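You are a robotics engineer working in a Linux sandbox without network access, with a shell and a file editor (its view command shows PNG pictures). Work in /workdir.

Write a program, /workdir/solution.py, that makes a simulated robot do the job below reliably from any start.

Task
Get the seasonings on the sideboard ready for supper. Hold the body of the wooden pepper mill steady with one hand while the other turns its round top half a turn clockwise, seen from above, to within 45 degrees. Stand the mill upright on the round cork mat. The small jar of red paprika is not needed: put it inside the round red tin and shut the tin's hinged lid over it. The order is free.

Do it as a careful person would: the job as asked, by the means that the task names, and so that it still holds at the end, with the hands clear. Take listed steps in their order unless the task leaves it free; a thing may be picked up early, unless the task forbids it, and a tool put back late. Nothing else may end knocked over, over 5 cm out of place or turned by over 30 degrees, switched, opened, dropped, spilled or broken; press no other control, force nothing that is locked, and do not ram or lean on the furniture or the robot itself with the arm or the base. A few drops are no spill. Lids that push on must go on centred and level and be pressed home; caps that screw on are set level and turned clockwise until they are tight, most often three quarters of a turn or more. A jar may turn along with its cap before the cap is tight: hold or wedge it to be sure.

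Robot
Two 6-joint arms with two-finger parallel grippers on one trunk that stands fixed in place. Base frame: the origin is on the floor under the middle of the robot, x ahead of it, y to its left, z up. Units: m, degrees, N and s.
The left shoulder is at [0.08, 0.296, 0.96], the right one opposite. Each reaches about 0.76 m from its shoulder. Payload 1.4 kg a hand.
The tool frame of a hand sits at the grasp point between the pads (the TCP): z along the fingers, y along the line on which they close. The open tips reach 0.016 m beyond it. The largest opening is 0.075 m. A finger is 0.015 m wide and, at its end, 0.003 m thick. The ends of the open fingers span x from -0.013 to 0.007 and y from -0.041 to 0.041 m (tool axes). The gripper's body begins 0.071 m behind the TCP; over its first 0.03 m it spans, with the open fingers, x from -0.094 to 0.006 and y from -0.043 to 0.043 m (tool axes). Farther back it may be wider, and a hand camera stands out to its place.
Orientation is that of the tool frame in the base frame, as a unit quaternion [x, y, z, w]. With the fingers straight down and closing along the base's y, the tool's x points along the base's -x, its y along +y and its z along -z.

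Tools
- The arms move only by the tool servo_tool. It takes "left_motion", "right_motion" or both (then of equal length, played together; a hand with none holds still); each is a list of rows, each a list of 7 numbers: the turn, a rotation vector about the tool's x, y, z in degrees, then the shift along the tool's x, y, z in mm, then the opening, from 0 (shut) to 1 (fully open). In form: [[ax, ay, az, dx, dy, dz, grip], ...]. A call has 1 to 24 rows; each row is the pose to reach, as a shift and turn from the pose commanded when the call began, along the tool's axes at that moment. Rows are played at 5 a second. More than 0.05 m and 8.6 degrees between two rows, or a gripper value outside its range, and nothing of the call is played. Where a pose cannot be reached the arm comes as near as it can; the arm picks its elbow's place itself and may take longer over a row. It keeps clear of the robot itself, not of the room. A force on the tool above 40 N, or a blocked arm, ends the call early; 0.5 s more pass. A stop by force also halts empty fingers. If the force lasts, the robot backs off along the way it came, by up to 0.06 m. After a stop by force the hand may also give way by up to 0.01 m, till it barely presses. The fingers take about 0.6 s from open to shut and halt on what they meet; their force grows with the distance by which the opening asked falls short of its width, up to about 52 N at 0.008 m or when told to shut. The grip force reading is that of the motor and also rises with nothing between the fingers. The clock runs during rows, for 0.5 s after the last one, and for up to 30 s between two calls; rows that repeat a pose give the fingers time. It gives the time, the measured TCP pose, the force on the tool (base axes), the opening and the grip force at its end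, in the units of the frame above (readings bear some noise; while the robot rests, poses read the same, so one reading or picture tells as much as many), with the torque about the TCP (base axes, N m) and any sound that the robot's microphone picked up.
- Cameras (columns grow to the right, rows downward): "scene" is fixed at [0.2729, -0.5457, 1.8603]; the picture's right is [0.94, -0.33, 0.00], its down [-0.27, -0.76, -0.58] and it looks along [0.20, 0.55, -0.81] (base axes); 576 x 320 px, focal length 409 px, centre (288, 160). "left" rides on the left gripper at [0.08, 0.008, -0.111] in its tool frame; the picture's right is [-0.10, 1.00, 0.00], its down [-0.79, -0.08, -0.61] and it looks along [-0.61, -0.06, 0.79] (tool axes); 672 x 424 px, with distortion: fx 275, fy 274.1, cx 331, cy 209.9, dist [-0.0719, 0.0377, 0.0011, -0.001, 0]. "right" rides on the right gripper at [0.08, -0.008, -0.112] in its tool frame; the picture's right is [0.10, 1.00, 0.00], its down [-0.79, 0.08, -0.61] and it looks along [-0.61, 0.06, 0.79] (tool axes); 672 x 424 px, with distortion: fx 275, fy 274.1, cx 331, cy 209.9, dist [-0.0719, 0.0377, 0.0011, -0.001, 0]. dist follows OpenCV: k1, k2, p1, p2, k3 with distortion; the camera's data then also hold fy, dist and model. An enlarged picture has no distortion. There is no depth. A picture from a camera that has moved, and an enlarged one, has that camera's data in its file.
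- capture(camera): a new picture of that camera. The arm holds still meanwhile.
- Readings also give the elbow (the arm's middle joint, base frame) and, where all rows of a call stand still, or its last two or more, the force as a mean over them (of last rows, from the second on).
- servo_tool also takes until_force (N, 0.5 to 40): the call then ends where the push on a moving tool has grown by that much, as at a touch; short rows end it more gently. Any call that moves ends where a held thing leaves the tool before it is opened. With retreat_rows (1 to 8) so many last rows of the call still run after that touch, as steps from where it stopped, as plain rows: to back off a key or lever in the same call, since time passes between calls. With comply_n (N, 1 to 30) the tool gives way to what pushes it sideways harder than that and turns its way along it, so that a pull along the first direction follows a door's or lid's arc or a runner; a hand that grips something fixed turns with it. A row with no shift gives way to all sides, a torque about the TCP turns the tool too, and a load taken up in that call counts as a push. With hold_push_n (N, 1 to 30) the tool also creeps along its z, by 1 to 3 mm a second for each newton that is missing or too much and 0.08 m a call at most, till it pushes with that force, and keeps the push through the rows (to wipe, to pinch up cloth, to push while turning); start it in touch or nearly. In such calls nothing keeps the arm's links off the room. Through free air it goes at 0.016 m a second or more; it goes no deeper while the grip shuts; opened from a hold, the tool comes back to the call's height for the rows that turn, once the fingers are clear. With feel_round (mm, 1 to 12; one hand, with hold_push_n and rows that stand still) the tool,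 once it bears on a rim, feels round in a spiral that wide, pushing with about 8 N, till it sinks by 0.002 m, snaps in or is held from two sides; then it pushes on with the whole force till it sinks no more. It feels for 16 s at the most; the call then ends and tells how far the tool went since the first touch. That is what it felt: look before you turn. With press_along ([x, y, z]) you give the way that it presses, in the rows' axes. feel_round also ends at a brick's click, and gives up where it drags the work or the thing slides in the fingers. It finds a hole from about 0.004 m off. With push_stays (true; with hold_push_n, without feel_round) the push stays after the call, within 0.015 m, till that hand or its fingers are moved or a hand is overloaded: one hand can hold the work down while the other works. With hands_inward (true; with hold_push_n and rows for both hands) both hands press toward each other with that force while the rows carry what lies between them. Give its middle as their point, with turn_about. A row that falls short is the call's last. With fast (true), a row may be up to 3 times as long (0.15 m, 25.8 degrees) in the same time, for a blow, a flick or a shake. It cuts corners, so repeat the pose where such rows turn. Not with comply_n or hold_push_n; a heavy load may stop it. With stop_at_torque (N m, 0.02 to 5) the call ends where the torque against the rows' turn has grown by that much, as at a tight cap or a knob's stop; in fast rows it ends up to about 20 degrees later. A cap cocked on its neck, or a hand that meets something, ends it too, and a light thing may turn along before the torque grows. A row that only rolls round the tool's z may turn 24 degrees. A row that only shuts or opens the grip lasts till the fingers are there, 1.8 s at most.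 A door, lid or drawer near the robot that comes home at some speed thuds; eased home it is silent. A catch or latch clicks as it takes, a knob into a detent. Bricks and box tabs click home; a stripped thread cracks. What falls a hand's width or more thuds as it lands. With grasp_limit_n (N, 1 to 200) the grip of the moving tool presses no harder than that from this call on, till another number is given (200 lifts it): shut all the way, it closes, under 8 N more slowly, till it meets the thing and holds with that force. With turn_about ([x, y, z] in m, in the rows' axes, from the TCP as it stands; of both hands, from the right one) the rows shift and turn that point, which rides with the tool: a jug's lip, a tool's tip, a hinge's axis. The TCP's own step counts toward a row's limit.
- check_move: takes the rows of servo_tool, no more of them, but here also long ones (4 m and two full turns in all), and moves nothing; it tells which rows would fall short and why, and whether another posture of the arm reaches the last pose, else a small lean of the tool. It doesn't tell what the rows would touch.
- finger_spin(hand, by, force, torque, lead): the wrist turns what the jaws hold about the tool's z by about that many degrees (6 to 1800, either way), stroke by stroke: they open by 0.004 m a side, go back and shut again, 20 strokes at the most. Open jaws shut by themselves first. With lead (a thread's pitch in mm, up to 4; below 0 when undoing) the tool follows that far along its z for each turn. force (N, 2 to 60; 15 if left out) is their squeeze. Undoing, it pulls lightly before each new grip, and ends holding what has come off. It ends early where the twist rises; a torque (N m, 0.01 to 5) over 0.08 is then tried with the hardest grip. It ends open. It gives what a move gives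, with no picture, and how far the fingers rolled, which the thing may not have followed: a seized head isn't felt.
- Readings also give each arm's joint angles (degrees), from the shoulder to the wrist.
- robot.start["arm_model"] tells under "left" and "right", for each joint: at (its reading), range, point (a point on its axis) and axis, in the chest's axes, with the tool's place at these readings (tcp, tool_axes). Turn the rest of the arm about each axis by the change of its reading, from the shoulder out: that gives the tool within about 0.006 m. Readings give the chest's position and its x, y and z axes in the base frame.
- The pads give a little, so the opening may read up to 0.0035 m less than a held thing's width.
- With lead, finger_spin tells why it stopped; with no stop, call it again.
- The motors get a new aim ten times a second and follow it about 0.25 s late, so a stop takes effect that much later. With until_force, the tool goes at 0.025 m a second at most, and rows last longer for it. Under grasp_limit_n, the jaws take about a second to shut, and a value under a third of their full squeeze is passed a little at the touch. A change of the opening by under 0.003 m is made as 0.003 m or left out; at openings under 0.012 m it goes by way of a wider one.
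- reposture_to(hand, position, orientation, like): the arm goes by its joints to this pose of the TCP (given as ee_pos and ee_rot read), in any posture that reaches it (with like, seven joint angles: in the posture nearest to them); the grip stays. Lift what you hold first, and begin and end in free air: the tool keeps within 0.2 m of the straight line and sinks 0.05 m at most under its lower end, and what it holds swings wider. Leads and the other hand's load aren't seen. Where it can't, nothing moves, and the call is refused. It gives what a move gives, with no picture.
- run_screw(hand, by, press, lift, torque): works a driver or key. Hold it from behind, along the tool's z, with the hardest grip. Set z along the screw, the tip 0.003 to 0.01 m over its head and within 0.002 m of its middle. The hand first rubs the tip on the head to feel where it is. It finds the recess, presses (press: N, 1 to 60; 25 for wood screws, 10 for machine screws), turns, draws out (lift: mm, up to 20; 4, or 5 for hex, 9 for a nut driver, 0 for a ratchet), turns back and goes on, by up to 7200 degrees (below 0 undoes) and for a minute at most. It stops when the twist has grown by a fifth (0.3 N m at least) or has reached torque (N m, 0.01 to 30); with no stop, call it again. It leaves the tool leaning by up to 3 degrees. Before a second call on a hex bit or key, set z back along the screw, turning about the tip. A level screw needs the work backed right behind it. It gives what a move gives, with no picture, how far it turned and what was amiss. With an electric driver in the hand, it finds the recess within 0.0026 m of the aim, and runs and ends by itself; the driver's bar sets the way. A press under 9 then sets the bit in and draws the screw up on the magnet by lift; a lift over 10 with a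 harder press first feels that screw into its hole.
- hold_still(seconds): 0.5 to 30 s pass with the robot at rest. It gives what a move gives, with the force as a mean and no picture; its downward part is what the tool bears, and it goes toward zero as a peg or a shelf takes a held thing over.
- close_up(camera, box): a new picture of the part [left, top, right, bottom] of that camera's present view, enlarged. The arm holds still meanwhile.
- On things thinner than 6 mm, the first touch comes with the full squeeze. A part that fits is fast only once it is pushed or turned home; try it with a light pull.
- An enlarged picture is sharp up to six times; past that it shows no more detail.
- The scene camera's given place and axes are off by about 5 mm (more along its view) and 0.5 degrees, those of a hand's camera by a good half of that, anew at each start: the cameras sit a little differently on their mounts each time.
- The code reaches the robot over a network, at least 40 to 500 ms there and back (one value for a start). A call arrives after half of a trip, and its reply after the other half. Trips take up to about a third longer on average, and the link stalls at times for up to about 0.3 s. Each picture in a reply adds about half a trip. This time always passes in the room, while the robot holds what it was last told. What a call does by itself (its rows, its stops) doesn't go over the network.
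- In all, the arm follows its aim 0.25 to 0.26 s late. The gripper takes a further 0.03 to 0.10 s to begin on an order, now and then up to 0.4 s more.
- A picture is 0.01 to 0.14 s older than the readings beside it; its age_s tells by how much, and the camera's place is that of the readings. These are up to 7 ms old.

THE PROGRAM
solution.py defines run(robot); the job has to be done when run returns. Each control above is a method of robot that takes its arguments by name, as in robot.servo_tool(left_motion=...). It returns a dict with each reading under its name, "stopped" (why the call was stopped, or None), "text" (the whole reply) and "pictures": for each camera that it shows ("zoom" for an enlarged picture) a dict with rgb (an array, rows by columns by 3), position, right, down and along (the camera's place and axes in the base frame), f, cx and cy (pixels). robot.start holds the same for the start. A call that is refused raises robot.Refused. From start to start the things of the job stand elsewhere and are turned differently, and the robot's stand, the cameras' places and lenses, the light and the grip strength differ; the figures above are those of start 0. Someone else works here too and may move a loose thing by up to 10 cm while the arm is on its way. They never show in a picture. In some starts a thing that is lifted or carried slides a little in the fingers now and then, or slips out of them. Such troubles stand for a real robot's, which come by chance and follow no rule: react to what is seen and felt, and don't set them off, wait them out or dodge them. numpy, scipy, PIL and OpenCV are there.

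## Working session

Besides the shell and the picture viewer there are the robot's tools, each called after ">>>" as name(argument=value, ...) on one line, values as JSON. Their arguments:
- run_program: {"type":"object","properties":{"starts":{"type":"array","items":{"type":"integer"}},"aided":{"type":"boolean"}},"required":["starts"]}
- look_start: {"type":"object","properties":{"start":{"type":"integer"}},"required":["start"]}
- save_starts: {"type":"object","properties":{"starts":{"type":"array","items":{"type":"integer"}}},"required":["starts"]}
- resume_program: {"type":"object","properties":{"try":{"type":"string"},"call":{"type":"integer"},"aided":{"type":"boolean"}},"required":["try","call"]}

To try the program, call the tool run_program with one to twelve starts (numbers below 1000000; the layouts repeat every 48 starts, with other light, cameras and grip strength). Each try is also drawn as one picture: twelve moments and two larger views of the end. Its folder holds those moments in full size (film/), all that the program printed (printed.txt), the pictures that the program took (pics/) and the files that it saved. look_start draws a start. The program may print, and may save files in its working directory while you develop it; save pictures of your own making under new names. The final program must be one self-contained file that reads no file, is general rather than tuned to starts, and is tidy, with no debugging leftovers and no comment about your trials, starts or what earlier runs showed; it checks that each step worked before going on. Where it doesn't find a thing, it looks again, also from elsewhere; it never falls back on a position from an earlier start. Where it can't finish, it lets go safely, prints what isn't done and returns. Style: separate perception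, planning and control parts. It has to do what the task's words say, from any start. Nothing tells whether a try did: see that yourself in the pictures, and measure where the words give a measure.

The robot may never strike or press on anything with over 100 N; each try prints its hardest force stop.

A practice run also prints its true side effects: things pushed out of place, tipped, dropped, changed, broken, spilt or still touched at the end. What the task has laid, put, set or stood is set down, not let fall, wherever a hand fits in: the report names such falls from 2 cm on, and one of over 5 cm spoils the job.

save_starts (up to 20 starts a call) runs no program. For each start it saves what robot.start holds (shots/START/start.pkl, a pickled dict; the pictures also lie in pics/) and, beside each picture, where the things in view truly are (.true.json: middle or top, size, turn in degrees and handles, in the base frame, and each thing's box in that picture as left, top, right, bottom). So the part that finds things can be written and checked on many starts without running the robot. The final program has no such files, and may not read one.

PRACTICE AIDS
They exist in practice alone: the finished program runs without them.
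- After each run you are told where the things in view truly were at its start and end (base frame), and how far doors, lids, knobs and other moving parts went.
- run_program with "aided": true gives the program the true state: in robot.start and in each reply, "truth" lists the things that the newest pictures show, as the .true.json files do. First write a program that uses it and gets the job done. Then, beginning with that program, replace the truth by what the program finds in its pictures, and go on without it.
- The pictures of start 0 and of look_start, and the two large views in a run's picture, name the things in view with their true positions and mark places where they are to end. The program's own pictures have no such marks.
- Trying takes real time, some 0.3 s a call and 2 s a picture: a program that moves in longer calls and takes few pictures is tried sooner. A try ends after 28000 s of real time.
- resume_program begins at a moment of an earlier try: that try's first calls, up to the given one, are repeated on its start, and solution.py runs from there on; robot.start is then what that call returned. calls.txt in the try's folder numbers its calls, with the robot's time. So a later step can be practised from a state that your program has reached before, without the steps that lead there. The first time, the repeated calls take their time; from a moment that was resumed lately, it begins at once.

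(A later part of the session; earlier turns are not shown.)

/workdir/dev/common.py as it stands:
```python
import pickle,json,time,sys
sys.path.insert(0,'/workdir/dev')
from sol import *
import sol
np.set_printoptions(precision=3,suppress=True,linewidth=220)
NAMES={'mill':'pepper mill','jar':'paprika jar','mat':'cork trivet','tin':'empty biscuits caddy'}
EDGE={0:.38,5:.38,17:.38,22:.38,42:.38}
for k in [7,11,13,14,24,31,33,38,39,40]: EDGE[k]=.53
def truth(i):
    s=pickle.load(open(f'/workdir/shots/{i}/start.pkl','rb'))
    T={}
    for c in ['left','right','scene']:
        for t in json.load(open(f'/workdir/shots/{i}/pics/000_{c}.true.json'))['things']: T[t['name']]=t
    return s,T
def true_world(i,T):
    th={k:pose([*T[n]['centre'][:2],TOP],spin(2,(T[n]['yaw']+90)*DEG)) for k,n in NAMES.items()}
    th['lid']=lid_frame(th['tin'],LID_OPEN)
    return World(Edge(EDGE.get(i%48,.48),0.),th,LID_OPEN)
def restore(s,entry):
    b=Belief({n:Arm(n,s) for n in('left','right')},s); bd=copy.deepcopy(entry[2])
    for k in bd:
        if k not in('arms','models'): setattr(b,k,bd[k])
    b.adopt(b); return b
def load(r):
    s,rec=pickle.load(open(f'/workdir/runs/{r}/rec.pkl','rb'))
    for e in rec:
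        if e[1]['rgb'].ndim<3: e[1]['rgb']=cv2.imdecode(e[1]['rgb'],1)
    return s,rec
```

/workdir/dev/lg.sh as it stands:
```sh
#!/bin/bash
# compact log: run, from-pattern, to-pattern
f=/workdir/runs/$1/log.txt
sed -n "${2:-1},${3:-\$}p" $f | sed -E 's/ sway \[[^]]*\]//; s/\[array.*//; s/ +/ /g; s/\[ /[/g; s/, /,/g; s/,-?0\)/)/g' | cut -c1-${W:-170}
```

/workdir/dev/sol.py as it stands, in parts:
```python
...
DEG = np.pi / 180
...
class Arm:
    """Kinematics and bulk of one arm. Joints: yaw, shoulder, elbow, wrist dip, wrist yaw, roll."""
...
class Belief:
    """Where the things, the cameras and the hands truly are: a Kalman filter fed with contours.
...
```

```bash
cd /workdir; dev/lg.sh 020_start147 '/== shut_lid/' | head -150
```

```text
== shut_lid None turned 0 
 see 15 left ['mill'] tin*(549,-274) mat*(578,388) mill*(672,-44) lid*-0 | chi0 mill 0.81/0.9 lid 0.58/1.0 tin 0.94/0.6 mat 1.00/0.7
 plan_turning left margin -43.6 1.0s {'foot': [672.0,-44.0,930.0],'angles': [-70.0,15.0,72.0,5.0]}
 plan_turning right margin -43.6 0.9s {'foot': [672.0,-44.0,930.0],'angles': [63.0,15.0,-29.0,28.0]}
 plan_turning left margin 12.7 1.0s {'foot': [544.0,-130.0,930.0],'angles': [-44.0,0.0,37.0,56.0]}
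 plan_turning right margin 13.4 1.0s {'foot': [542.0,144.0,930.0],'angles': [45.0,0.0,-39.0,58.0]}
 see 16 left ['mill'] tin*(549,-274) mat*(578,388) mill*(672,-44) lid*-0 | chi0 mill 0.85/0.9 lid 0.58/1.0 tin 0.94/0.6 mat 1.00/0.7
 plan_carry right margin 19.2 0.9s {'pick': [672,-44,972,17,33,0],'put': [544,-130,972,-3,33,0]}
 t113 r 2 [372,-329,1079,33,39,0] lag [-0.5 -0.9 0.7] [-0.1 0.7 -0.3] w74.8 F [-0.9 1.4 -2.1] 
 plan_path right margin 31.1 1.1s {}
 t118 r 19 [605,-65,990,17,32,0] lag [0.1 1.1 -3.7] [-0.3 0.5 -0.3] w74.8 F [-8.6 -4.6 -1.5] 
 see 17 right ['mill'] tin(550,-274) mat(578,388) mill*(765,-82) lid-0 | chi0 mill 0.01/1.0 mat 1.00/0.2
== turn_top Trouble('the mill is not where it was') turned 0 
 t122 r 1 [606,-65,991,17,32,0] lag [-0.2 1.1 -4.2] [-0.3 0.6 -0.3] w74.8 F [-4.9 -2.7 -1.1] 
 plan_path right margin 30.7 1.2s {}
 t128 r 20 [371,-331,1079,33,40,0] lag [0.8 0.5 1.1] [0.3 0.1 0.1] w74.8 F [-2.2 3.7 -3.7] 
== clear_hands None turned 0 
 see 18 left ['mill'] tin*(550,-274) mat*(578,388) mill*(764,-83) lid*-0 | chi1 mill 0.84/1.0 lid 0.59/1.0 tin 0.97/0.6 mat 1.00/0.7
 plan_turning left margin -41.5 0.6s {'foot': [764.0,-83.0,930.0],'angles': [-15.0,14.0,22.0,26.0]}
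 plan_turning right margin -47.6 0.6s {'foot': [764.0,-83.0,930.0],'angles': [70.0,0.0,-23.0,5.0]}
 plan_turning left margin 12.1 1.0s {'foot': [552.0,-131.0,930.0],'angles': [-39.0,0.0,36.0,55.0]}
 plan_turning right margin 13.5 1.0s {'foot': [541.0,148.0,930.0],'angles': [46.0,0.0,-39.0,58.0]}
 see 19 left ['mill'] tin*(550,-274) mat*(578,388) mill*(764,-83) lid*-0 | chi0 mill 0.86/1.0 lid 0.60/1.0 tin 0.95/0.6 mat 1.00/0.7
 plan_carry right margin 12.9 0.9s {'pick': [758,-85,1015,17,13,0],'put': [545,-131,1015,6,13,0]}
 plan_path right margin 18.5 1.1s {}
 t142 r 21 [687,-109,1032,17,13,0] lag [3.7 2.9 -2. ] [-0.3 -0.5 -0.1] w74.8 F [-6.3 -2.7 -0.2] 
 see 20 right ['mill'] tin(550,-274) mat(578,388) mill*(764,-83) lid-0 | chi1 mill 0.98/0.8
 t145 r 3 [716,-97,1041,17,10,0] lag [1.6 0. -16.8] [-0.9 2. -0.1] w74.8 F [-14. -3.5 -1.4] 
 see 21 right ['mill'] tin(550,-274) mat(578,388) mill*(764,-83) lid-0 | chi7 mill 0.97/0.6
 t149 r 6 [757,-81,1038,18,10,0] lag [1.2 -5.6 -22.9] [-0.6 2.8 -0.6] w74.5 F [-5.5 -0.7 -0.3] 
 t151 r 2 [758,-80,1023,18,12,0] lag [1. -10.6 -30.5] [-0.6 3.8 -1.2] w74.5 F [-11.8 -2.2 -0.7] 
 t152 r 1 [759,-84,1015,18,13,0] lag [0. -11.8 -30.2] [-0.3 3.9 -1.8] w74.5 F [-15.8 -2.5 -0.2] 
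 t154 r 2 [759,-87,1014,17,13,0] lag [-0.2 -9.5 -29.2] [-0.2 3.4 -1.3] w48.7 F [-10.7 -1.6 0. ] 
 t156 r 5 [755,-85,1017,17,14,0] lag [-1.5 -3.1 16.5] [0.1 -1.1 -0.3] w48.7 F [9.6 3.5 -1.3] 
 t157 r 1 [754,-86,1018,17,14,0] lag [0.4 -4.6 22.7] [0.4 -2.3 -0.7] w48.7 F [12.3 5. -0.6] 
 t158 r 1 [754,-86,1017,17,14,0] lag [2.8 -5.8 29. ] [0.7 -3.5 -0.9] w48.7 F [7.6 4.3 -1. ] 
 t159 r 1 [754,-86,1017,17,14,0] lag [4.8 -7. 35.6] [1.1 -4.6 -1.2] w48.7 F [-11.4 -2.3 -5.6] 
 see 22 right tin(550,-274) mat(578,388) mill*(759,-85,3) lid-0 | chi0 mill 0.96/0.6 tilt 1
 plan_put right margin 20.0 0.3s {'put': [547,-131,1014,5,14,0]}
 plan_path right margin 11.2 1.3s {}
 t167 r 18 [548,-139,1022,4,16,-1] lag [1.9 3.9 19.9] [1.4 -3.6 0.3] w48.7 F [6.4 2.9 -0.4] 
 see 23 right tin(550,-274) mat(578,388) mill*(550,-140,7) lid-0 | chi1 mill 0.97/0.6 tin 0.42/0.3 lid 0.70/0.2 tilt 1
 plan_put right margin 20.0 0.5s {'put': [548,-131,1015,5,15,0]}
 t171 r 3 [545,-135,1014,4,16,0] lag [2.4 3.7 0.1] [0.7 -0.9 0.3] w48.7 F [-0.1 -1.1 2.3] 
 t172 r 1 [547,-134,1014,4,15,0] lag [1. 3.2 -2.3] [0.4 -0.5 0.2] w48.7 F [-0.1 -0.8 2. ] 
 t174 r 2 [547,-133,1015,4,15,0] lag [0.4 2.2 -3.7] [0.2 0.1 0.2] w74.8 F [0.8 -0.6 2.7] 
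 t176 r 7 [482,-136,1031,5,14,0] lag [-3.5 -0.3 -1.8] [-0.2 0.5 -0.2] w74.8 F [4.7 1.4 0.2] 
 see 24 right ['mill'] tin(550,-273) mat(578,389) mill*(550,-135) lid*0 | chi1 mill 0.98/0.7 tin 0.53/0.4 lid 0.98/0.3
 plan_turning left margin 11.1 1.1s {'foot': [550.0,-135.0,930.0],'angles': [-39.0,0.0,32.0,57.0]}
 plan_turning right margin 0.5 1.1s {'foot': [550.0,-135.0,930.0],'angles': [5.0,0.0,-41.0,35.0]}
 plan_path right margin 30.2 1.1s {}
 t187 r 20 [371,-330,1079,33,40,0] lag [0.2 -0.2 1.1] [0.2 0.1 0.2] w74.8 F [-1.2 2.3 -3.5] 
 plan_path left margin 14.6 0.0s {}
 t194 l 28 [490,-85,954,-39,0,0] lag [2.2 -2.7 -0.4] [-0.4 -0.3 -0. ] w75.1 F [-4.7 4.8 3.1] 
 see 25 left ['mill'] tin(550,-273) mat(578,389) mill(550,-135) lid0 | chi0 
 see 26 right ['mill'] tin*(550,-273) mat(578,389) mill*(551,-135) lid*0 | chi1 lid 0.53/0.9 tin 0.90/0.6 mill 0.96/1.0
 t199 l 3 [513,-105,957,-39,-1,0] lag [1.7 -0.4 -5.3] [0.3 0.5 -0.1] w75.1 F [-3.3 4.1 1.2] 
 see 27 left ['mill'] tin(550,-273) mat(578,389) mill(551,-135) lid0 | chi1 tin 0.70/0.2 lid 0.90/0.1
 see 28 right ['mill'] tin(550,-273) mat(578,389) mill*(551,-136) lid0 | chi0 lid 0.48/0.9 tin 0.90/0.6 mill 0.96/0.9
 t204 l 4 [545,-133,954,-39,-1,0] lag [2.4 1.2 -4.8] [0.3 0.5 -0. ] w75.1 F [-6.2 6.4 2. ] 
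 t205 l 1 [546,-133,948,-39,0,0] lag [3. 1.9 -4. ] [0.1 0.6 -0.1] w75.1 F [-4.6 3.8 1.9] 
 t207 l 2 [548,-132,948,-39,0,0] lag [2. 1. -4.2] [0.3 0.5 0. ] w51.3 F [-3.8 3.3 1.6] 
 t208 r 2 [371,-330,1080,33,40,0] lag [-0.2 0.5 0.2] [0.1 0.1 0.3] w65.8 F [0.7 0.6 -1. ] 
 plan_path right margin 11.1 0.0s {}
 t212 r 17 [525,-164,1070,46,56,-1] lag [0.2 1.1 -2.9] [-0.4 0.8 0. ] w65.8 F [-2.3 -0.7 0. ] 
 see 29 right ['mill'] tin(550,-273) mat*(578,389) mill*(548,-138) lid*0 | chi3 lid 1.00/0.4 mill 0.91/0.5 mat 1.00/0.5
 t216 r 2 [531,-159,1042,48,57,1] lag [-0.2 2.3 4.8] [0.1 -0.7 -0.1] w65.8 F [4.6 0.2 1.7] 
 see 30 right ['mill'] tin(550,-273) mat*(578,389) mill*(548,-138) lid*0 | chi1 lid 0.79/0.4 tin 1.00/0.0 mill 0.91/0.5 mat 1.00/0.3
 t218 r 3 [543,-145,1026,47,56,-1] lag [1.4 3. -9. ] [-0.4 0.9 -0.2] w65.8 F [1.7 -1. 2.9] 
 t220 r 1 [545,-143,1012,48,57,1] lag [1.5 3.6 -4.5] [-0.4 0.3 -0.1] w65.8 F [-10.2 -3.1 -5.1] 
 t221 r 1 [546,-141,1015,47,57,0] lag [0.1 2.8 -2.5] [-0.2 0.2 -0.1] w65.8 F [-12.2 -2.2 -6.2] 
 t222 r 1 [546,-141,1012,47,57,0] lag [-1.1 1.5 2.7] [0.1 -0. -0.1] w65.8 F [4.7 0.8 2. ] 
 t224 r 2 [545,-142,1012,47,57,1] lag [-0.5 2.2 2.8] [-0.2 -0.4 1. ] w50.5 F [3.9 0.2 1.6] 
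 t226 r 7 [550,-139,1013,18,56,-1] lag [-6.3 2.2 1.8] [0.3 0.8 -2.2] w48.7 F [6.4 -0.1 0.7] 
 t228 r 2 [547,-137,1012,18,57,0] lag [-3.9 -0.3 2.3] [-0.3 0.2 -0.4] w65.5 F [2.2 0.1 0.3] 
 t230 r 7 [545,-140,1019,46,57,0] lag [-0.2 0.2 -4.1] [-0.1 0.5 0.6] w65.5 F [3.9 1.9 1.9] 
 t231 r 1 [545,-141,1018,46,57,-1] lag [-0.4 -0.6 -5.1] [0.1 0.8 0.5] w65.5 F [0.3 1.6 0.5] 
 t233 r 2 [546,-142,1017,47,57,0] lag [-1.5 0.4 -4.5] [-0.1 0.8 0.1] w48.7 F [-10.8 -2.4 0.1] 
 t235 r 7 [546,-141,1017,18,56,0] lag [-2.5 1.2 -4.4] [-0.2 1. -0.4] w48.7 F [-0.9 -1.6 1.5] 
 t236 r 2 [544,-141,1017,18,57,0] lag [-1.1 1.5 -3.8] [-0.1 0.6 -0.3] w65.8 F [-4.9 -2.8 -2.4] 
 t239 r 7 [545,-142,1015,47,56,0] lag [-0.6 -0.4 -2.6] [-0.3 0.7 0.2] w65.8 F [-4.3 0. -1.7] 
 t241 r 2 [547,-143,1016,47,57,-1] lag [-1.9 0.8 -2.9] [0.1 0.9 0.2] w48.7 F [-3.8 -0.4 0. ] 
 t243 r 7 [546,-141,1016,17,56,-1] lag [-2.9 1.3 -3. ] [0.1 0.9 -0.3] w48.7 F [4.7 0.3 3. ] 
 t245 r 2 [547,-142,1016,17,56,-1] lag [-3.3 2.3 -2.8] [0.1 0.9 -0.3] w65.8 F [-0.4 1.5 -0.3] 
 t248 r 7 [544,-142,1016,47,57,0] lag [1.1 0. -2.9] [-0.3 0.6 0.4] w65.8 F [-11. -1.4 -4.9] 
 t249 r 2 [546,-143,1016,47,57,-1] lag [-1.4 1.1 -3.1] [0.1 0.8 0.2] w48.7 F [-3. -0.3 -0.9] 
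 t252 r 7 [545,-142,1016,17,57,-1] lag [-2. 1.8 -3.4] [0.3 0.7 -0.4] w48.7 F [7.4 0.8 4.6] 
 t254 r 2 [546,-143,1016,17,57,-1] lag [-2.4 2.9 -3.2] [0.2 0.7 -0.3] w65.8 F [0.6 -0.3 0.9] 
 t256 r 7 [544,-141,1016,47,57,0] lag [0.5 -0.6 -3.1] [-0.1 0.4 0.3] w65.8 F [-12.3 -2.5 -6.9] 
 t258 r 2 [547,-143,1016,47,57,-1] lag [-2. 0.6 -3.7] [0.1 0.9 0.2] w48.7 F [-5.3 -0.7 0.1] 
 t261 r 7 [546,-141,1016,17,56,0] lag [-3.1 1.4 -3.4] [-0. 1. -0.1] w48.7 F [-7.4 -1.9 -0.2] 
 t262 r 2 [546,-141,1016,18,56,0] lag [-3. 1.1 -3.6] [-0.3 0.9 -0.2] w65.8 F [0.2 -0.1 0.2] 
 t264 r 7 [544,-142,1016,47,57,0] lag [0.5 -0.1 -3.2] [-0.1 0.5 0.5] w65.8 F [-6.4 -1.3 -3.4] 
 t266 r 2 [546,-143,1016,47,57,-1] lag [-1.7 0.7 -3.7] [-0. 0.8 0.1] w48.7 F [3.1 0.6 2.5] 
 t268 r 7 [546,-141,1016,17,56,-1] lag [-2.6 1.4 -3.7] [0. 1. -0.2] w48.7 F [7. 1.8 3.5] 
 t270 r 2 [546,-142,1016,17,56,0] lag [-3. 2.6 -3.6] [0. 0.8 -0.1] w65.5 F [-0.4 0.4 -0.4] 
 t273 r 7 [544,-141,1016,47,57,0] lag [0.9 -1.3 -3.4] [-0.1 0.6 0.3] w65.5 F [-1.6 0. -1.8] 
 t275 r 5 [526,-162,1060,48,57,1] lag [-1.3 -1.2 2.5] [-0. -0.1 0.2] w65.5 F [2.6 1.9 0.7] 
 plan_path right margin 12.5 1.3s {}
 t281 r 18 [376,-331,1079,33,40,0] lag [-3.7 1.1 1.4] [0.1 -0. 0.3] w65.5 F [0.7 1.7 -0.7] 
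 t282 l 2 [547,-134,948,-40,0,0] lag [2.3 3.3 -4.4] [0.3 0.6 0.6] w75.1 F [-0.3 0.8 1. ] 
 t284 l 6 [495,-87,941,-40,2,0] lag [0.2 0.6 7.7] [-0.8 -0.6 0.3] w75.1 F [4.3 -3.2 -2.8] 
== turn_top None turned 173 
 see 31 left ['mill'] tin(550,-273) mat(578,389) mill(548,-138) lid0 | chi0 tin 0.65/0.1
 see 32 right ['mill'] tin*(550,-273) mat(578,389) mill*(549,-139) lid*0 | chi3 lid 0.53/0.9 tin 0.90/0.6 mill 0.87/1.0
 plan_carry left margin 20.0 1.1s {'pick': [549,-139,972,-42,30,0],'put': [578,389,986,-42,30,0]}
 plan_path left margin 2.8 0.0s {}
 t292 l 15 [495,-93,990,-41,29,0] lag [1. 0.4 -3.4] [0.4 0.7 -0.2] w75.1 F [-4.8 2.7 -1.1] 
 see 33 left ['mill'] tin*(551,-272) mat(578,389) mill*(548,-139) lid0 | chi5 mill 0.72/1.0 tin 0.83/0.6 lid 0.93/0.2
 t296 l 3 [515,-112,986,-42,29,0] lag [1.6 0.4 -4.7] [0.4 0.6 0.2] w75.1 F [-6.4 4.4 -1.8] 
 see 34 left ['mill'] tin*(551,-272) mat(578,389) mill*(548,-139) lid0 | chi1 mill 0.73/1.0 tin 0.84/0.6 lid 0.86/0.2
 t300 l 4 [547,-140,978,-42,29,0] lag [1.5 1.1 -5.3] [0.4 0.6 0.2] w75.1 F [-10.1 7. -1.2] 
 t301 l 1 [549,-139,973,-41,30,0] lag [0.7 1.4 -6.1] [0.2 0.4 0.1] w75.1 F [1.2 -1.6 0.4] 
 t304 l 2 [549,-139,973,-41,30,0] lag [0.6 1.5 -5.9] [0.2 0.5 0.1] w51.0 F [1.8 -2.3 2.1] 
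 t305 l 3 [545,-137,975,-41,32,0] lag [-0.4 1.2 18. ] [-1.2 -1.2 0.1] w51.0 F [-0.4 0.2 -3.8] 
 t306 l 1 [544,-136,975,-41,32,0] lag [2.7 -0.5 25.3] [-2.1 -2.3 -0. ] w51.0 F [6.7 -6.6 -1.5] 
 t307 l 1 [545,-135,976,-41,32,0] lag [5. -2.7 31.7] [-3. -3.3 -0.1] w51.0 F [-1.3 -0.1 -5.1] 
 t308 l 1 [546,-137,979,-41,31,0] lag [5.9 -3.6 35.5] [-3.4 -3.9 -0. ] w51.0 F [5.3 -5.2 -1.8] 
 see 35 left tin*(551,-271) mat(578,390) mill*(547,-139,2) lid0 | chi7 mill 0.56/0.7 tin 0.80/0.5 lid 0.88/0.1 tilt 5
 see 36 right ['mat'] tin*(551,-272) mat*(578,390) mill*(544,-136,5) lid*0 | chi2 lid 0.53/0.9 tin 0.90/0.6 mill 0.81/0.5 mat 0.97/0.7 tilt 4
 plan_put left margin 20.0 0.6s {'put': [577,390,986,-42,27,0]}
 plan_path left margin 14.4 2.8s {}
 t323 l 29 [578,388,1007,-41,25,-1] lag [2.4 1. 8.3] [-0.4 -1.7 -0.9] w51.0 F [-6.5 -4.3 -4.2] 
 see 37 left tin*(551,-272) mat*(578,391) mill*(579,386,36) lid*0 | chi2 mill 0.61/0.6 tin 0.61/1.0 lid 0.93/0.6 mat 0.97/0.6 tilt 3
 plan_put left margin 20.0 0.6s {'put': [578,391,986,-42,29,0]}
 t327 l 3 [575,391,986,-42,30,-1] lag [3. -0.4 0.4] [0. -1.2 -0.5] w51.0 F [0.7 0.9 0.2] 
 t328 l 1 [575,391,986,-41,30,0] lag [2.6 -0.4 -2.3] [-0. -1. -0.4] w51.0 F [0.2 1.6 1.8] 
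 t330 l 2 [577,392,985,-41,29,0] lag [1.4 -1.1 -1.3] [-0.2 -0.5 -0.4] w75.1 F [2.6 2.4 0.9] 
 t332 l 6 [528,436,994,-42,30,0] lag [-2.2 1.7 6.9] [-0.2 -1. -0.1] w75.1 F [3. 1.7 -0.9] 
 see 38 left ['mill'] tin*(551,-272) mat*(578,390) mill*(574,394,14) lid*0 | chi1 mill 0.79/1.0 tin 0.61/1.0 lid 0.95/0.5 mat 1.00/0.9
== stand_mill None turned 173 
 plan_path left margin 30.2 1.5s {}
 t339 l 12 [376,331,1081,-33,39,1] lag [-3.9 -1.3 -1.3] [-0.1 0.7 0.4] w75.1 F [2.3 3.9 4. ] 
== clear_hands None turned 173 
 see 39 left tin*(551,-272) mat*(578,390) mill*(574,393,14) lid*0 | chi3 mill 0.66/1.0 lid 0.55/1.0 tin 0.96/0.6 mat 1.00/0.6
 see 40 right tin*(551,-272) mat*(578,390) mill*(574,394,14) lid*0 | chi1 lid 0.51/0.9 tin 0.89/0.6 mill 0.65/1.0 mat 0.98/0.9
```

View /workdir/runs/020_start147/film.png

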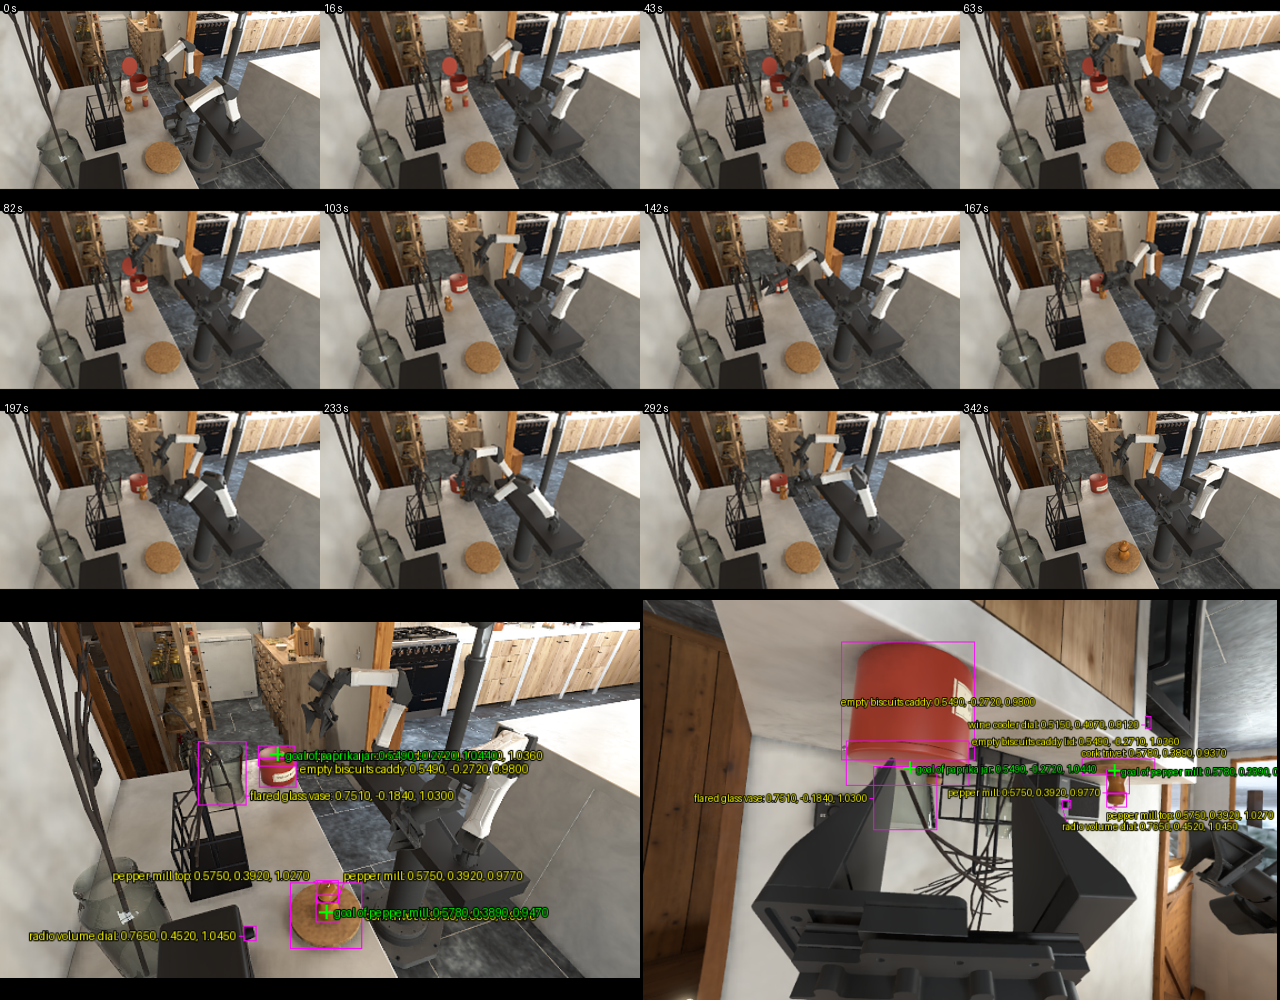

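```bash
cd /workdir; cat > dev/strokes.py <<'E'
import re,sys,glob
for d in sorted(glob.glob('/workdir/runs/%s_*'%sys.argv[1])):
    L=open(d+'/log.txt').read().split('\n')
    idx=[i for i,l in enumerate(L) if l.startswith('== turn_top None')]
    if not idx: continue
    j=idx[-1]; i=max(k for k in range(j) if 'plan_turning' in L[k])
    out=[]; prev={}
    for l in L[i:j]:
        m=re.match(r'\s+t(\d+) (\w) (\d+) \[(.*?)\] lag.* w([\d.]+)',l)
        if m:
            s,st,w=m[2],eval('['+m[4]+']'),float(m[5])
            if w<56 and prev.get(s,75)>56: out.append('%s z%d d%d w%.1f'%(s,st[2]-930,st[4],w) if len(out)<2 else 'z%d w%.1f'%(st[2]-930,w))
            prev[s]=w
    print(d[-8:],' | '.join(out),L[j].split('[')[0][-11:])
E
python dev/strokes.py 019; python dev/strokes.py 020; for r in 150 155 164 175; do echo $r; grep -n -E '^ see|^==' runs/020_start$r/log.txt | sed -E 's/\|.*//; s/\[array.*//; s/, ?-?0\)/)/g' | awk '{k=$0; gsub(/[0-9*]\)|\*/,"",k); print}' | grep -v -E 'xxxx' | cut -c1-140 | head -14; done
```

```text
start101 r z19 d0 w51.2 | l z86 d58 w49.0 | z86 w48.8 | z87 w48.6 | z87 w49.0 | z86 w49.0 | z87 w49.0 turned 176 
start103 r z18 d0 w51.0 | l z82 d47 w48.7 | z89 w48.7 | z85 w48.7 | z87 w48.7 | z89 w48.7 | z89 w48.7 turned 175 
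start108 r z19 d0 w51.2 | l z86 d57 w48.9 | z87 w48.7 | z88 w48.9 | z88 w48.9 | z87 w48.7 | z88 w49.1 turned 174 
start115 r z17 d0 w51.0 | l z85 d58 w48.6 | z89 w49.0 | z88 w49.0 | z86 w49.0 | z87 w49.0 | z86 w48.6 turned 176 
_start98 r z17 d0 w51.3 | l z87 d58 w49.0 | z86 w48.6 | z87 w49.0 | z87 w49.0 | z87 w48.6 | z87 w49.0 turned 176 
_start99 r z19 d0 w50.9 | l z85 d58 w48.6 | z91 w49.0 | z86 w48.6 | z87 w49.0 | z86 w49.0 | z86 w48.6 turned 175 
start147 l z18 d0 w51.3 | r z82 d57 w50.5 | z87 w48.7 | z86 w48.7 | z86 w48.7 | z86 w48.7 | z86 w48.7 turned 173 
start150 r z17 d0 w51.2 | l z85 d53 w48.5 | z87 w48.8 | z89 w48.8 | z88 w48.8 | z87 w49.0 | z88 w48.8 turned 175 
start151 r z19 d0 w51.2 | l z84 d47 w49.0 | z91 w48.5 | z86 w48.5 | z85 w48.8 | z88 w48.5 | z83 w49.0 turned 176 
start152 r z19 d0 w51.1 | l z84 d58 w49.0 | z86 w48.6 | z87 w49.0 | z87 w48.6 | z87 w48.6 | z88 w48.6 turned 175 
start153 r z19 d0 w50.8 | l z81 d58 w50.5 | z88 w49.0 | z87 w48.7 | z87 w48.7 | z88 w48.7 | z87 w48.7 turned 172 
start154 r z17 d0 w51.2 | l z86 d58 w48.8 | z87 w48.8 | z88 w48.8 | z86 w49.2 | z87 w48.8 | z86 w48.8 turned 174 
start155 r z18 d0 w51.1 | l z87 d47 w48.8 | z86 w48.8 | z85 w48.8 | z87 w48.8 | z85 w48.8 | z86 w48.8 turned 175 
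start157 r z19 d0 w50.8 | l z83 d46 w48.5 | z88 w48.8 | z90 w48.6 | z87 w48.7 | z88 w48.8 | z86 w48.5 turned 174 
start160 r z18 d0 w51.1 | l z85 d58 w48.8 | z87 w48.8 | z87 w48.8 | z87 w48.8 | z88 w48.8 | z87 w49.1 turned 174 
start164 r z19 d0 w51.0 | l z86 d59 w48.7 | z87 w48.7 | z87 w48.7 | z87 w49.0 | z87 w48.7 | z87 w49.0 turned 175 
start175 l z20 d0 w51.1 | r z87 d47 w48.8 | z85 w48.8 | z88 w48.8 | z88 w48.8 | z87 w48.8 | z88 w48.8 turned 175 
start177 r z18 d0 w50.9 | l z83 d47 w49.0 | z87 w48.6 | z88 w48.6 | z88 w48.6 | z89 w48.6 | z87 w48.6 turned 173 
150
1: see 0 scene ['tin', 'mat', 'mill', 'jar'] tin*(550,-287) mat*(602,289) jar*(539,-9) lid*106 
7: see 1 left ['mill'] tin*(550,-296) mat*(602,276) jar*(539,-20) mill*(555,110) lid*105 
11: see 2 left  tin*(551,-295) mat*(601,277) jar*(539,-19) mill*(555,110) lid*105 
15: see 3 right  tin*(552,-294) mat*(603,278) jar*(540,-18) mill*(556,111) lid*106 
19: see 4 right  tin*(553,-294) mat*(602,279) jar*(540,-18) mill*(555,112) lid*105 
21:== survey None turned 0 
22: see 5 left ['jar'] tin*(553,-294) mat*(602,279) jar*(540,-18) mill*(555,112) lid*105 
26: see 6 right ['jar'] tin(553,-294) mat*(601,280) jar*(540,-17) mill*(555,112) lid105 
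28: see 7 right ['jar'] tin(553,-294) mat*(601,280) jar*(540,-17) mill*(555,112) lid105 
34: see 8 right  tin(553,-294) mat*(601,280) jar*(537,-20,12) mill*(555,112) lid105 
35: see 9 left ['tin'] tin(553,-294) mat*(601,280) jar*(537,-21,12) mill*(555,112) lid105 
36: see 10 right ['tin'] tin(553,-294) mat*(601,280) jar*(537,-20,12) mill*(555,112) lid105 
37: see 11 scene ['tin'] tin*(576,-314) mat(601,280) jar*(538,-20,11) mill(555,112) lid*106 
41: see 12 right  tin*(576,-314) mat*(601,280) jar*(561,-291,130) mill*(555,113) lid*105 
155
1: see 0 scene ['tin', 'mat', 'mill', 'jar'] tin*(640,-232) mat*(619,452) mill*(713,79) jar*(637,-107) lid*105 
7: see 1 left  tin*(637,-226) mat(618,456) mill*(712,83) jar*(634,-102) lid*105 
11: see 2 left  tin*(633,-228) mat*(619,456) mill*(710,81) jar*(631,-103) lid*105 
15: see 3 right  tin*(637,-228) mat*(621,456) mill*(713,81) jar*(634,-102) lid*105 
19: see 4 right  tin*(638,-228) mat*(621,456) mill*(713,81) jar*(635,-103) lid*105 
21:== survey None turned 0 
22: see 5 left ['jar'] tin*(638,-228) mat*(621,456) mill*(713,81) jar*(635,-103) lid*105 
28:== stow_jar Trouble('there is too little room to carry the jar') turned 0 
29:== clear_hands None turned 0 
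30: see 6 left ['mill'] tin*(638,-228) mat*(621,456) mill*(713,81) jar*(635,-103) lid*105 
35: see 7 left ['mill'] tin*(637,-228) mat*(621,456) mill*(713,81) jar*(635,-103) lid*105 
39: see 8 left ['mill'] tin(637,-228) mat(621,456) mill*(662,43) jar*(634,-103) lid105 
40:== turn_top Trouble('the mill is not where it was') turned 0 
44:== clear_hands None turned 0 
164
1: see 0 scene ['tin', 'mat', 'mill', 'jar'] tin*(547,-150) mat*(583,454) mill*(649,56) jar*(572,132) lid*105 
7: see 1 left  tin*(549,-152) mat*(586,452) mill*(652,54) jar*(575,131) lid*105 
11: see 2 left  tin*(550,-151) mat*(585,454) mill*(651,55) jar*(574,132) lid*105 
15: see 3 right  tin*(549,-151) mat*(584,454) mill*(650,56) jar*(573,132) lid*105 
19: see 4 right  tin*(550,-151) mat*(582,455) mill(651,57) jar*(573,133) lid*105 
21:== survey None turned 0 
22: see 5 left ['jar'] tin*(550,-151) mat*(582,455) mill*(650,57) jar*(573,133) lid*105 
27: see 6 right ['jar'] tin(551,-151) mat*(582,455) mill*(651,56) jar*(573,133) lid105 
29: see 7 right ['jar'] tin(551,-151) mat*(582,454) mill*(651,56) jar*(573,133) lid105 
35: see 8 right  tin(551,-152) mat*(582,454) mill*(651,56) jar*(569,131,11) lid105 
36: see 9 left ['tin'] tin*(605,-204) mat*(582,454) mill(651,56) jar*(569,131,11) lid*105 
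40: see 10 right  tin(605,-204) mat(582,454) mill(651,56) jar*(611,-179,121) lid105 
41: see 11 left ['tin'] tin*(605,-204) mat*(582,454) mill*(651,56) jar(610,-179,121) lid*105 
49: see 12 right  tin*(604,-202) mat(582,454) mill(651,56) lid105 
175
1: see 0 scene ['tin', 'mat', 'mill', 'jar'] tin*(610,-278) mat*(614,318) mill*(717,-5) jar*(626,15) lid*105 
7: see 1 left  tin*(608,-277) mat*(613,318) mill*(715,-5) jar*(624,15) lid*105 
11: see 2 left  tin*(607,-277) mat*(613,319) mill*(714,-5) jar*(623,15) lid*105 
15: see 3 right  tin*(616,-277) mat*(617,320) mill*(721,-4) jar*(630,16) lid*105 
19: see 4 right  tin*(617,-276) mat*(617,320) mill*(722,-3) jar*(631,16) lid*105 
21:== survey None turned 0 
22: see 5 left ['jar'] tin*(617,-276) mat*(617,320) mill*(722,-3) jar*(631,16) lid*105 
26: see 6 right ['jar'] tin(618,-276) mat*(617,320) mill*(722,-3) jar*(631,16) lid105 
28: see 7 right ['jar'] tin(618,-276) mat*(617,320) mill*(722,-3) jar*(632,17) lid105 
34: see 8 right  tin(618,-277) mat*(618,320) mill*(723,-3) jar*(623,12,7) lid105 
35: see 9 left ['tin'] tin(618,-277) mat*(618,320) mill*(723,-3) jar*(621,12,7) lid105 
36: see 10 right ['tin'] tin(618,-277) mat*(618,320) mill*(723,-3) jar*(622,12,7) lid105 
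37: see 11 scene ['tin'] tin*(677,-300) mat(618,319) mill(723,-4) jar(623,12,7) lid*105 
41: see 12 right  tin*(677,-302) mat(618,318) mill*(723,-5) jar*(667,-275,125) lid*105 
```

```bash
cd /workdir; dev/lg.sh 020_start155 '/== survey/' | grep -v -E '^ t[0-9]+ . (1|2|7) ' | cut -c1-150 | sed -n '1,8p;52,130p'
```

```text
== survey None turned 0 
 see 5 left ['jar'] tin*(638,-228) mat*(621,456) mill*(713,81) jar*(635,-103) lid*105 | chi0 mill 0.88/1.0 jar 0.80/1.0 lid 0.86/1.0 tin 0.99/0.7 mat 
 plan_carry right margin 5.5 1.5s {'pick': [635,-103,990,-6,32,0],'put': [643,-220,1001,52,39,0]}
 plan_carry right margin 3.7 1.5s {'pick': [594,-30,990,40,36,0],'put': [645,-216,999,57,36,0]}
 plan_carry right margin 4.7 1.7s {'pick': [594,20,990,31,37,0],'put': [644,-220,1000,52,39,0]}
 plan_carry right margin 4.9 1.5s {'pick': [634,-70,990,16,40,0],'put': [643,-222,999,50,41,0]}
 plan_carry right margin 6.0 1.6s {'pick': [594,190,997,41,19,0],'put': [647,-210,1009,62,29,0]}
== stow_jar Trouble('there is too little room to carry the jar') turned 0 
 plan_turning right margin -11.1 1.0s {'foot': [661.0,43.0,930.0],'angles': [5.0,5.0,-26.0,31.0]}
 plan_turning left margin 10.0 1.1s {'foot': [579.0,87.0,930.0],'angles': [-56.0,0.0,68.0,18.0]}
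 plan_turning right margin 9.8 1.1s {'foot': [608.0,179.0,930.0],'angles': [35.0,0.0,-18.0,47.0]}
 see 16 left ['mill'] tin*(634,-228) mat*(621,455) mill*(661,43) jar*(613,-71) lid*105 | chi0 mill 0.87/1.0 jar 0.79/1.0 lid 0.90/1.0 tin 0.99/0.8 mat
 plan_carry left margin 19.4 1.1s {'pick': [661,43,972,-20,32,0],'put': [580,87,974,-20,29,0]}
 plan_path left margin 38.9 0.0s {}
 t127 l 13 [590,71,987,-20,33,0] lag [4.3 -4.7 -0.4] [-0.1 -0.3 0.2] w75.1 F [-6.3 3.1 -0.4] 
 see 17 left ['mill'] tin*(634,-228) mat(621,455) mill*(661,43) jar*(613,-71) lid105 | chi1 mill 0.97/1.0 jar 0.76/1.0 lid 1.00/0.1 tin 0.97/0.4
 t130 l 3 [619,59,984,-20,32,0] lag [2. -2. -3.] [0.1 0.5 0. ] w75.1 F [-7.2 3.5 -1.5] 
 see 18 left ['mill'] tin*(634,-228) mat(621,455) mill*(661,43) jar*(613,-71) lid105 | chi1 mill 0.97/1.0 jar 0.73/1.0 tin 0.96/0.3
 t140 l 3 [656,44,973,-20,34,0] lag [0.1 0.4 17.9] [-0.7 -1.4 0. ] w51.1 F [0.2 -0.1 -2.6] 
 see 19 left tin(634,-229) mat(621,455) mill*(658,43,13) jar*(613,-71) lid105 | chi7 mill 0.73/0.6 jar 0.71/1.0 tin 0.84/0.1 tilt 1
 plan_put left margin 20.0 0.4s {'put': [578,87,972,-19,27,0]}
 plan_path left margin 21.2 1.0s {}
 t150 l 14 [578,90,977,-19,29,0] lag [5.5 -3.6 20.4] [-1.6 -3.4 0.2] w51.1 F [9.6 -3.1 -0.1] 
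 see 20 left tin*(634,-229) mat(620,455) mill*(582,90,6) jar*(613,-71) lid*105 | chi1 mill 0.76/0.6 jar 0.72/1.0 lid 1.00/0.3 tin 0.92/0.4 tilt 3
 plan_put left margin 20.0 0.4s {'put': [579,87,972,-19,27,0]}
 t154 l 3 [578,89,972,-19,27,0] lag [0.3 -2.1 0.5] [-0.2 -0.4 0.3] w51.1 F [2.1 -0.3 3.6] 
 see 21 left ['mill'] tin*(634,-229) mat(620,455) mill*(584,88) jar*(613,-71) lid*105 | chi1 mill 0.98/1.0 jar 0.72/1.0 lid 0.82/1.0 tin 0.97/0.8
 plan_turning left margin 9.6 1.1s {'foot': [584.0,88.0,930.0],'angles': [-54.0,0.0,68.0,18.0]}
 plan_turning right margin 9.8 1.1s {'foot': [584.0,88.0,930.0],'angles': [31.0,0.0,-22.0,47.0]}
 plan_path left margin 42.2 0.0s {}
 t168 l 13 [422,329,1079,-33,40,0] lag [1.9 1. 1.5] [0. -0.1 -0. ] w74.7 F [-4.4 -3.6 -4.8] 
 plan_path right margin 16.3 0.0s {}
 t175 r 27 [517,47,954,31,0,0] lag [1.7 2.7 -0.2] [0.1 -0.5 -0.1] w74.7 F [-4.4 -5.9 3.8] 
 see 22 right ['mill'] tin(634,-229) mat(620,455) mill*(583,88) jar*(613,-72) lid105 | chi1 jar 0.95/0.3 mill 0.87/0.5 mat 0.74/0.2
 t178 r 3 [540,63,957,30,0,0] lag [2.8 0.3 -5.1] [-0.3 0.2 0.1] w74.7 F [-3.6 -3.4 1.7] 
 see 23 right ['mill'] tin(634,-229) mat(620,455) mill*(583,87) jar(613,-71) lid105 | chi3 mill 0.94/0.5 jar 0.90/0.2 mat 0.36/0.1
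 t180 r 4 [576,86,954,30,0,0] lag [3.2 -1.6 -5.3] [-0.4 0.3 0.3] w74.7 F [-5.9 -3.5 1.4] 
 plan_path left margin 20.7 2.0s {}
 t191 l 16 [537,95,1066,-7,46,0] lag [1. -2.1 -4.7] [0.3 0.3 0.1] w65.9 F [-6. 4.4 -3.2] 
 see 24 left ['mill'] tin*(634,-229) mat(620,455) mill*(585,89) jar(613,-72) lid105 | chi1 mill 0.97/0.4 tin 0.90/0.3
 t194 l 3 [552,91,1047,-7,47,0] lag [3.6 1. -3.2] [0.1 0.1 -0.1] w65.9 F [-9.7 3.4 -6.6] 
 see 25 left ['mill'] tin*(634,-229) mat(620,455) mill*(584,89) jar(613,-71) lid105 | chi6 mill 0.92/0.4 tin 0.86/0.3
 t196 l 3 [574,89,1020,-7,47,0] lag [5.7 0.7 -3.2] [-0. -0. -0.1] w65.9 F [-9.4 5. -4.2] 
 t248 l 6 [541,92,1051,-7,48,0] lag [-3. 0. 5.2] [0.1 -0.1 0.2] w65.9 F [-0.4 1.1 -1.2] 
 plan_path left margin 15.4 1.6s {}
 t254 l 16 [427,331,1079,-33,40,0] lag [-3.1 -1. 0.9] [-0.2 0.3 -0. ] w65.9 F [2.5 -1.3 0.4] 
 t257 r 6 [523,49,941,31,1,0] lag [-1. -1.5 7.4] [0.3 -1. -0. ] w75.1 F [5.6 3. -3.6] 
== turn_top None turned 175 
 see 26 left ['mill'] tin*(634,-229) mat*(620,455) mill*(585,90) jar*(612,-72) lid*105 | chi1 mill 0.94/0.8 jar 0.75/0.8 lid 0.91/1.0 tin 0.99/0.4 mat
 plan_carry left margin 20.0 1.2s {'pick': [585,90,972,-22,30,0],'put': [620,455,986,-22,30,0]}
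 plan_path right margin 3.5 0.0s {}
 t268 r 27 [422,-328,1078,33,40,0] lag [1.6 -1.9 1.7] [0.1 -0.2 0.2] w75.1 F [-2. 2.4 -2.7] 
 plan_path left margin 38.7 0.0s {}
 t272 l 12 [515,120,984,-22,31,0] lag [5.3 -4.3 2.7] [-0.2 -0.8 0.6] w74.7 F [-5.3 2.9 -1.8] 
 see 27 left ['mill'] tin*(634,-229) mat(620,455) mill*(585,90) jar*(612,-72) lid*105 | chi1 mill 0.95/1.0 jar 0.78/0.9 lid 0.79/1.0 tin 0.95/0.8
 t277 l 3 [544,107,983,-22,30,0] lag [2.4 -2.3 -2.1] [0.1 -0.1 0.2] w74.7 F [-7.3 4.5 -1.1] 
 see 28 left ['mill'] tin*(634,-229) mat(620,455) mill*(585,90) jar*(612,-71) lid*105 | chi0 mill 0.98/1.0 jar 0.77/0.9 lid 0.80/1.0 tin 0.96/0.8
 t279 l 4 [584,91,975,-22,30,0] lag [0.7 -1.1 -2.8] [0.2 0.4 0.1] w74.7 F [-6.2 2.8 -1.2] 
 t283 l 3 [578,93,974,-22,32,0] lag [2.6 -1.4 18.1] [-0.8 -2. 0.1] w51.1 F [-1. 0.9 -4.2] 
 see 29 left tin*(634,-229) mat(620,455) mill*(582,92,8) jar*(612,-72) lid*105 | chi1 mill 0.73/0.6 jar 0.71/1.0 lid 0.98/0.4 tin 0.94/0.6 tilt 1
 see 30 right ['mat'] tin*(635,-229) mat(620,455) mill*(581,92,8) jar*(613,-71) lid*105 | chi1 lid 0.83/1.0 tin 0.99/0.7 jar 0.88/1.0 mill 0.85/0.4 ma
 see 31 left ['mat'] tin*(634,-229) mat(620,455) mill*(582,92,8) jar*(613,-71) lid*105 | chi0 mill 0.74/0.6 jar 0.71/1.0 lid 0.94/0.4 tin 0.95/0.6 til
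 see 32 scene ['mat'] tin(634,-228) mat*(619,455) mill(582,92,8) jar(612,-71) lid105 | chi0 mat 1.00/1.0 sway tilt 1
 plan_put left margin 20.0 0.4s {'put': [620,455,987,-22,29,0]}
 plan_path left margin 19.9 2.0s {}
 t297 l 19 [618,453,999,-21,29,-1] lag [4.9 -0.2 11.4] [0.5 -2. -0.8] w50.7 F [-8.8 -4.9 -3.9] 
 see 33 left tin(634,-228) mat*(618,456) mill*(619,450,27) jar(612,-71) lid105 | chi5 mill 0.56/0.6 mat 1.00/0.5 tilt 2
 plan_put left margin 20.0 0.7s {'put': [618,455,987,-22,28,0]}
 t301 l 3 [618,454,986,-22,29,-1] lag [0.8 1.4 0.6] [0.6 -0.5 -0.1] w50.7 F [3.3 0.8 1.5] 
 t306 l 6 [556,481,997,-22,29,0] lag [-3.2 0.4 4.5] [0. -0.3 -0. ] w74.7 F [1.6 -0.6 -1.4] 
 see 34 left ['mill'] tin*(634,-228) mat*(618,456) mill*(618,454,14) jar*(612,-71) lid105 | chi1 mill 0.81/1.0 jar 0.76/0.5 tin 0.82/0.4 mat 1.00/0.9
== stand_mill None turned 175 
 see 35 left ['jar'] tin*(634,-228) mat*(618,456) mill*(618,454,14) jar*(612,-71) lid105 | chi0 mill 0.81/1.0 jar 0.76/0.5 tin 0.84/0.4 mat 0.99/0.9
 plan_carry right margin 3.6 2.8s {'pick': [612,-71,990,22,43,0],'put': [643,-227,999,45,43,0]}
 plan_carry right margin 6.1 2.8s {'pick': [594,0,990,29,32,0],'put': [639,-222,1001,51,41,0]}
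 plan_carry right margin 3.8 2.8s {'pick': [594,50,990,32,28,0],'put': [644,-209,999,64,30,0]}
 plan_carry right margin 5.5 2.8s {'pick': [594,-50,990,15,40,0],'put': [639,-224,999,49,42,0]}
 plan_carry right margin 6.4 2.8s {'pick': [594,100,990,36,31,0],'put': [640,-223,1002,50,41,0]}
 plan_path left margin 35.0 0.0s {}
 t326 l 8 [426,332,1079,-33,40,0] lag [-2.2 -1.8 0.7] [0.2 0.4 0.1] w74.7 F [-2.1 0.1 -2.3] 
 plan_path right margin 6.6 1.9s {}
 t333 r 22 [547,-96,1007,23,43,0] lag [0.7 -1.3 -2.1] [-0. 0.2 -0.7] w75.1 F [-7. -2.1 -2.6] 
 see 36 right ['jar'] tin*(634,-229) mat*(618,456) mill*(618,454,14) jar*(612,-71) lid105 | chi3 lid 0.84/0.2 jar 0.95/1.0 tin 0.98/0.5 mill 0.56/1.0 
 t337 r 3 [572,-86,1001,22,43,0] lag [1.4 -1.4 -2.5] [0.2 0.4 -0.6] w75.1 F [-11. -5.7 -4.2] 
 see 37 right ['jar'] tin*(634,-229) mat*(618,456) mill*(618,454,14) jar*(613,-71) lid105 | chi0 lid 0.95/0.1 jar 0.96/1.0 tin 1.00/0.4 mill 0.59/1.0 
 t340 r 4 [610,-71,994,22,43,0] lag [2.5 -0.7 -3.7] [0.1 0.5 -0.3] w75.1 F [-8.5 -3.8 -2.8] 
 t345 r 3 [604,-73,999,22,45,0] lag [3.1 -0.3 13.4] [0.8 -1.8 -0.1] w41.1 F [-9.7 -4.3 -5.2] 
```

```bash
cd /workdir; export OMP_NUM_THREADS=1 OPENBLAS_NUM_THREADS=1; cat > dev/slides.py <<'E'
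from common import *
import glob
for d in sorted(glob.glob('/workdir/runs/%s_*'%sys.argv[1])):
    s,rec=pickle.load(open(d+'/rec.pkl','rb')); out=[]; last=None
    b0=Belief({n:Arm(n,s) for n in('left','right')},s)
    for k,e in enumerate(rec):
        B=e[2]
        for n,(p,g) in B['anchors'].items():
            if isinstance(p,str):
                m=B['mean'][b0.slot[n]]
                if abs(m).max()>1e-9:
                    key=(n,g.tobytes())
                    t='%.0f,%.0f,%.0f°'%(m[0]*1e3,m[2]*1e3,m[4]/DEG)
                    out.append(('| '+n[0]+' ' if key!=last else '')+t); last=key
    print(d[-8:],' '.join(out))
E
cd dev; python slides.py 019; python slides.py 020; grep -h -o -E "\{'[a-z_ ]*(heard|sound|reach)[^}]*\}" ../runs/020*/log.txt | sort | uniq -c | sort -rn | head; cat ../runs/020_start147/calls.txt | head -5; ls ../runs/020_start147 | grep -v see
```

```text
start101 | j -2,1,0° -2,-1,-0° | m -0,0,1° | m -0,0,0° 0,-0,1°
start103 | j -0,-1,0° | j -0,-0,1° -1,-1,1° | m 4,0,0° 5,1,-1°
start107 | j -1,-0,0° -1,-0,0° | j -1,-0,-1° 0,-0,-1°
start108 | j -1,0,1° | j -1,-0,-1° -1,-0,-1° | m 0,0,0° | m 1,0,-1°
start115 | j -1,-0,1° | j -0,-0,1° -0,0,-0° | m -0,0,1° | m -0,1,1° 0,-1,1°
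start129 | j -2,-0,-1° -1,-0,0°
_start98 | j -1,-0,1° | j -3,1,1° | m 0,0,1°
_start99 | j -1,-1,2° -1,-1,0° -1,-1,1° -0,-1,1° -0,-1,1° | m -1,-0,1° | m 0,0,0° 0,-0,0° -0,-0,0° -0,0,0°
start147 | j -0,-1,0° -0,-0,1° | m 1,-1,-1° | m -2,6,4° -1,1,4°
start150 | j -1,-0,1° -0,-0,1° -1,-0,1° 0,0,-1° | m 0,-0,1°
start151 | j -0,-1,0° -0,-0,-0° | m -0,-0,0° 1,1,1°
start152 | j -1,-1,2° -1,-0,0° | m -1,1,2° | m 0,0,1°
start153 | j -2,0,2° -2,-0,1° | m 0,-0,1° | m -0,1,1°
start154 | j -1,1,1° -2,1,-1° | m -0,1,1° | m 0,0,1°
start155 | j -0,-0,-1° -0,-0,-1° | m -2,1,1° | m -0,0,1° 0,-1,1° -0,-0,1° -0,-0,1° | j -0,-0,-0° -1,0,0°
start157 | j -1,-0,-0° -1,-1,-1° | m 9,2,-0° | m 11,-1,-1° 13,-0,-0°
start160 | j 0,-0,-1° -1,0,-0° | m 0,-1,1° | m -0,-0,0° 1,-1,1°
start164 | j -1,-0,-1° -1,-0,-1° 2,-1,-1° | m -1,1,2° | m 1,-0,1° 1,-1,1°
start175 | j -2,0,-0° -2,0,1° -2,1,0° -2,1,0° | m -3,2,0° | m -1,1,1° -1,-0,0°
start177 | j -2,-0,0° -2,-1,0° -0,-1,2° | m -0,-1,-2° | m 0,1,1°
     12 {'heard': 'thud'}
1 5.2 s servo_tool
2 6.9 s servo_tool
3 10.4 s servo_tool
4 11.8 s hold_still
5 12.2 s capture
calls.txt
film
film.png
log.txt
pics
printed.txt
rec.pkl
solution.py
```

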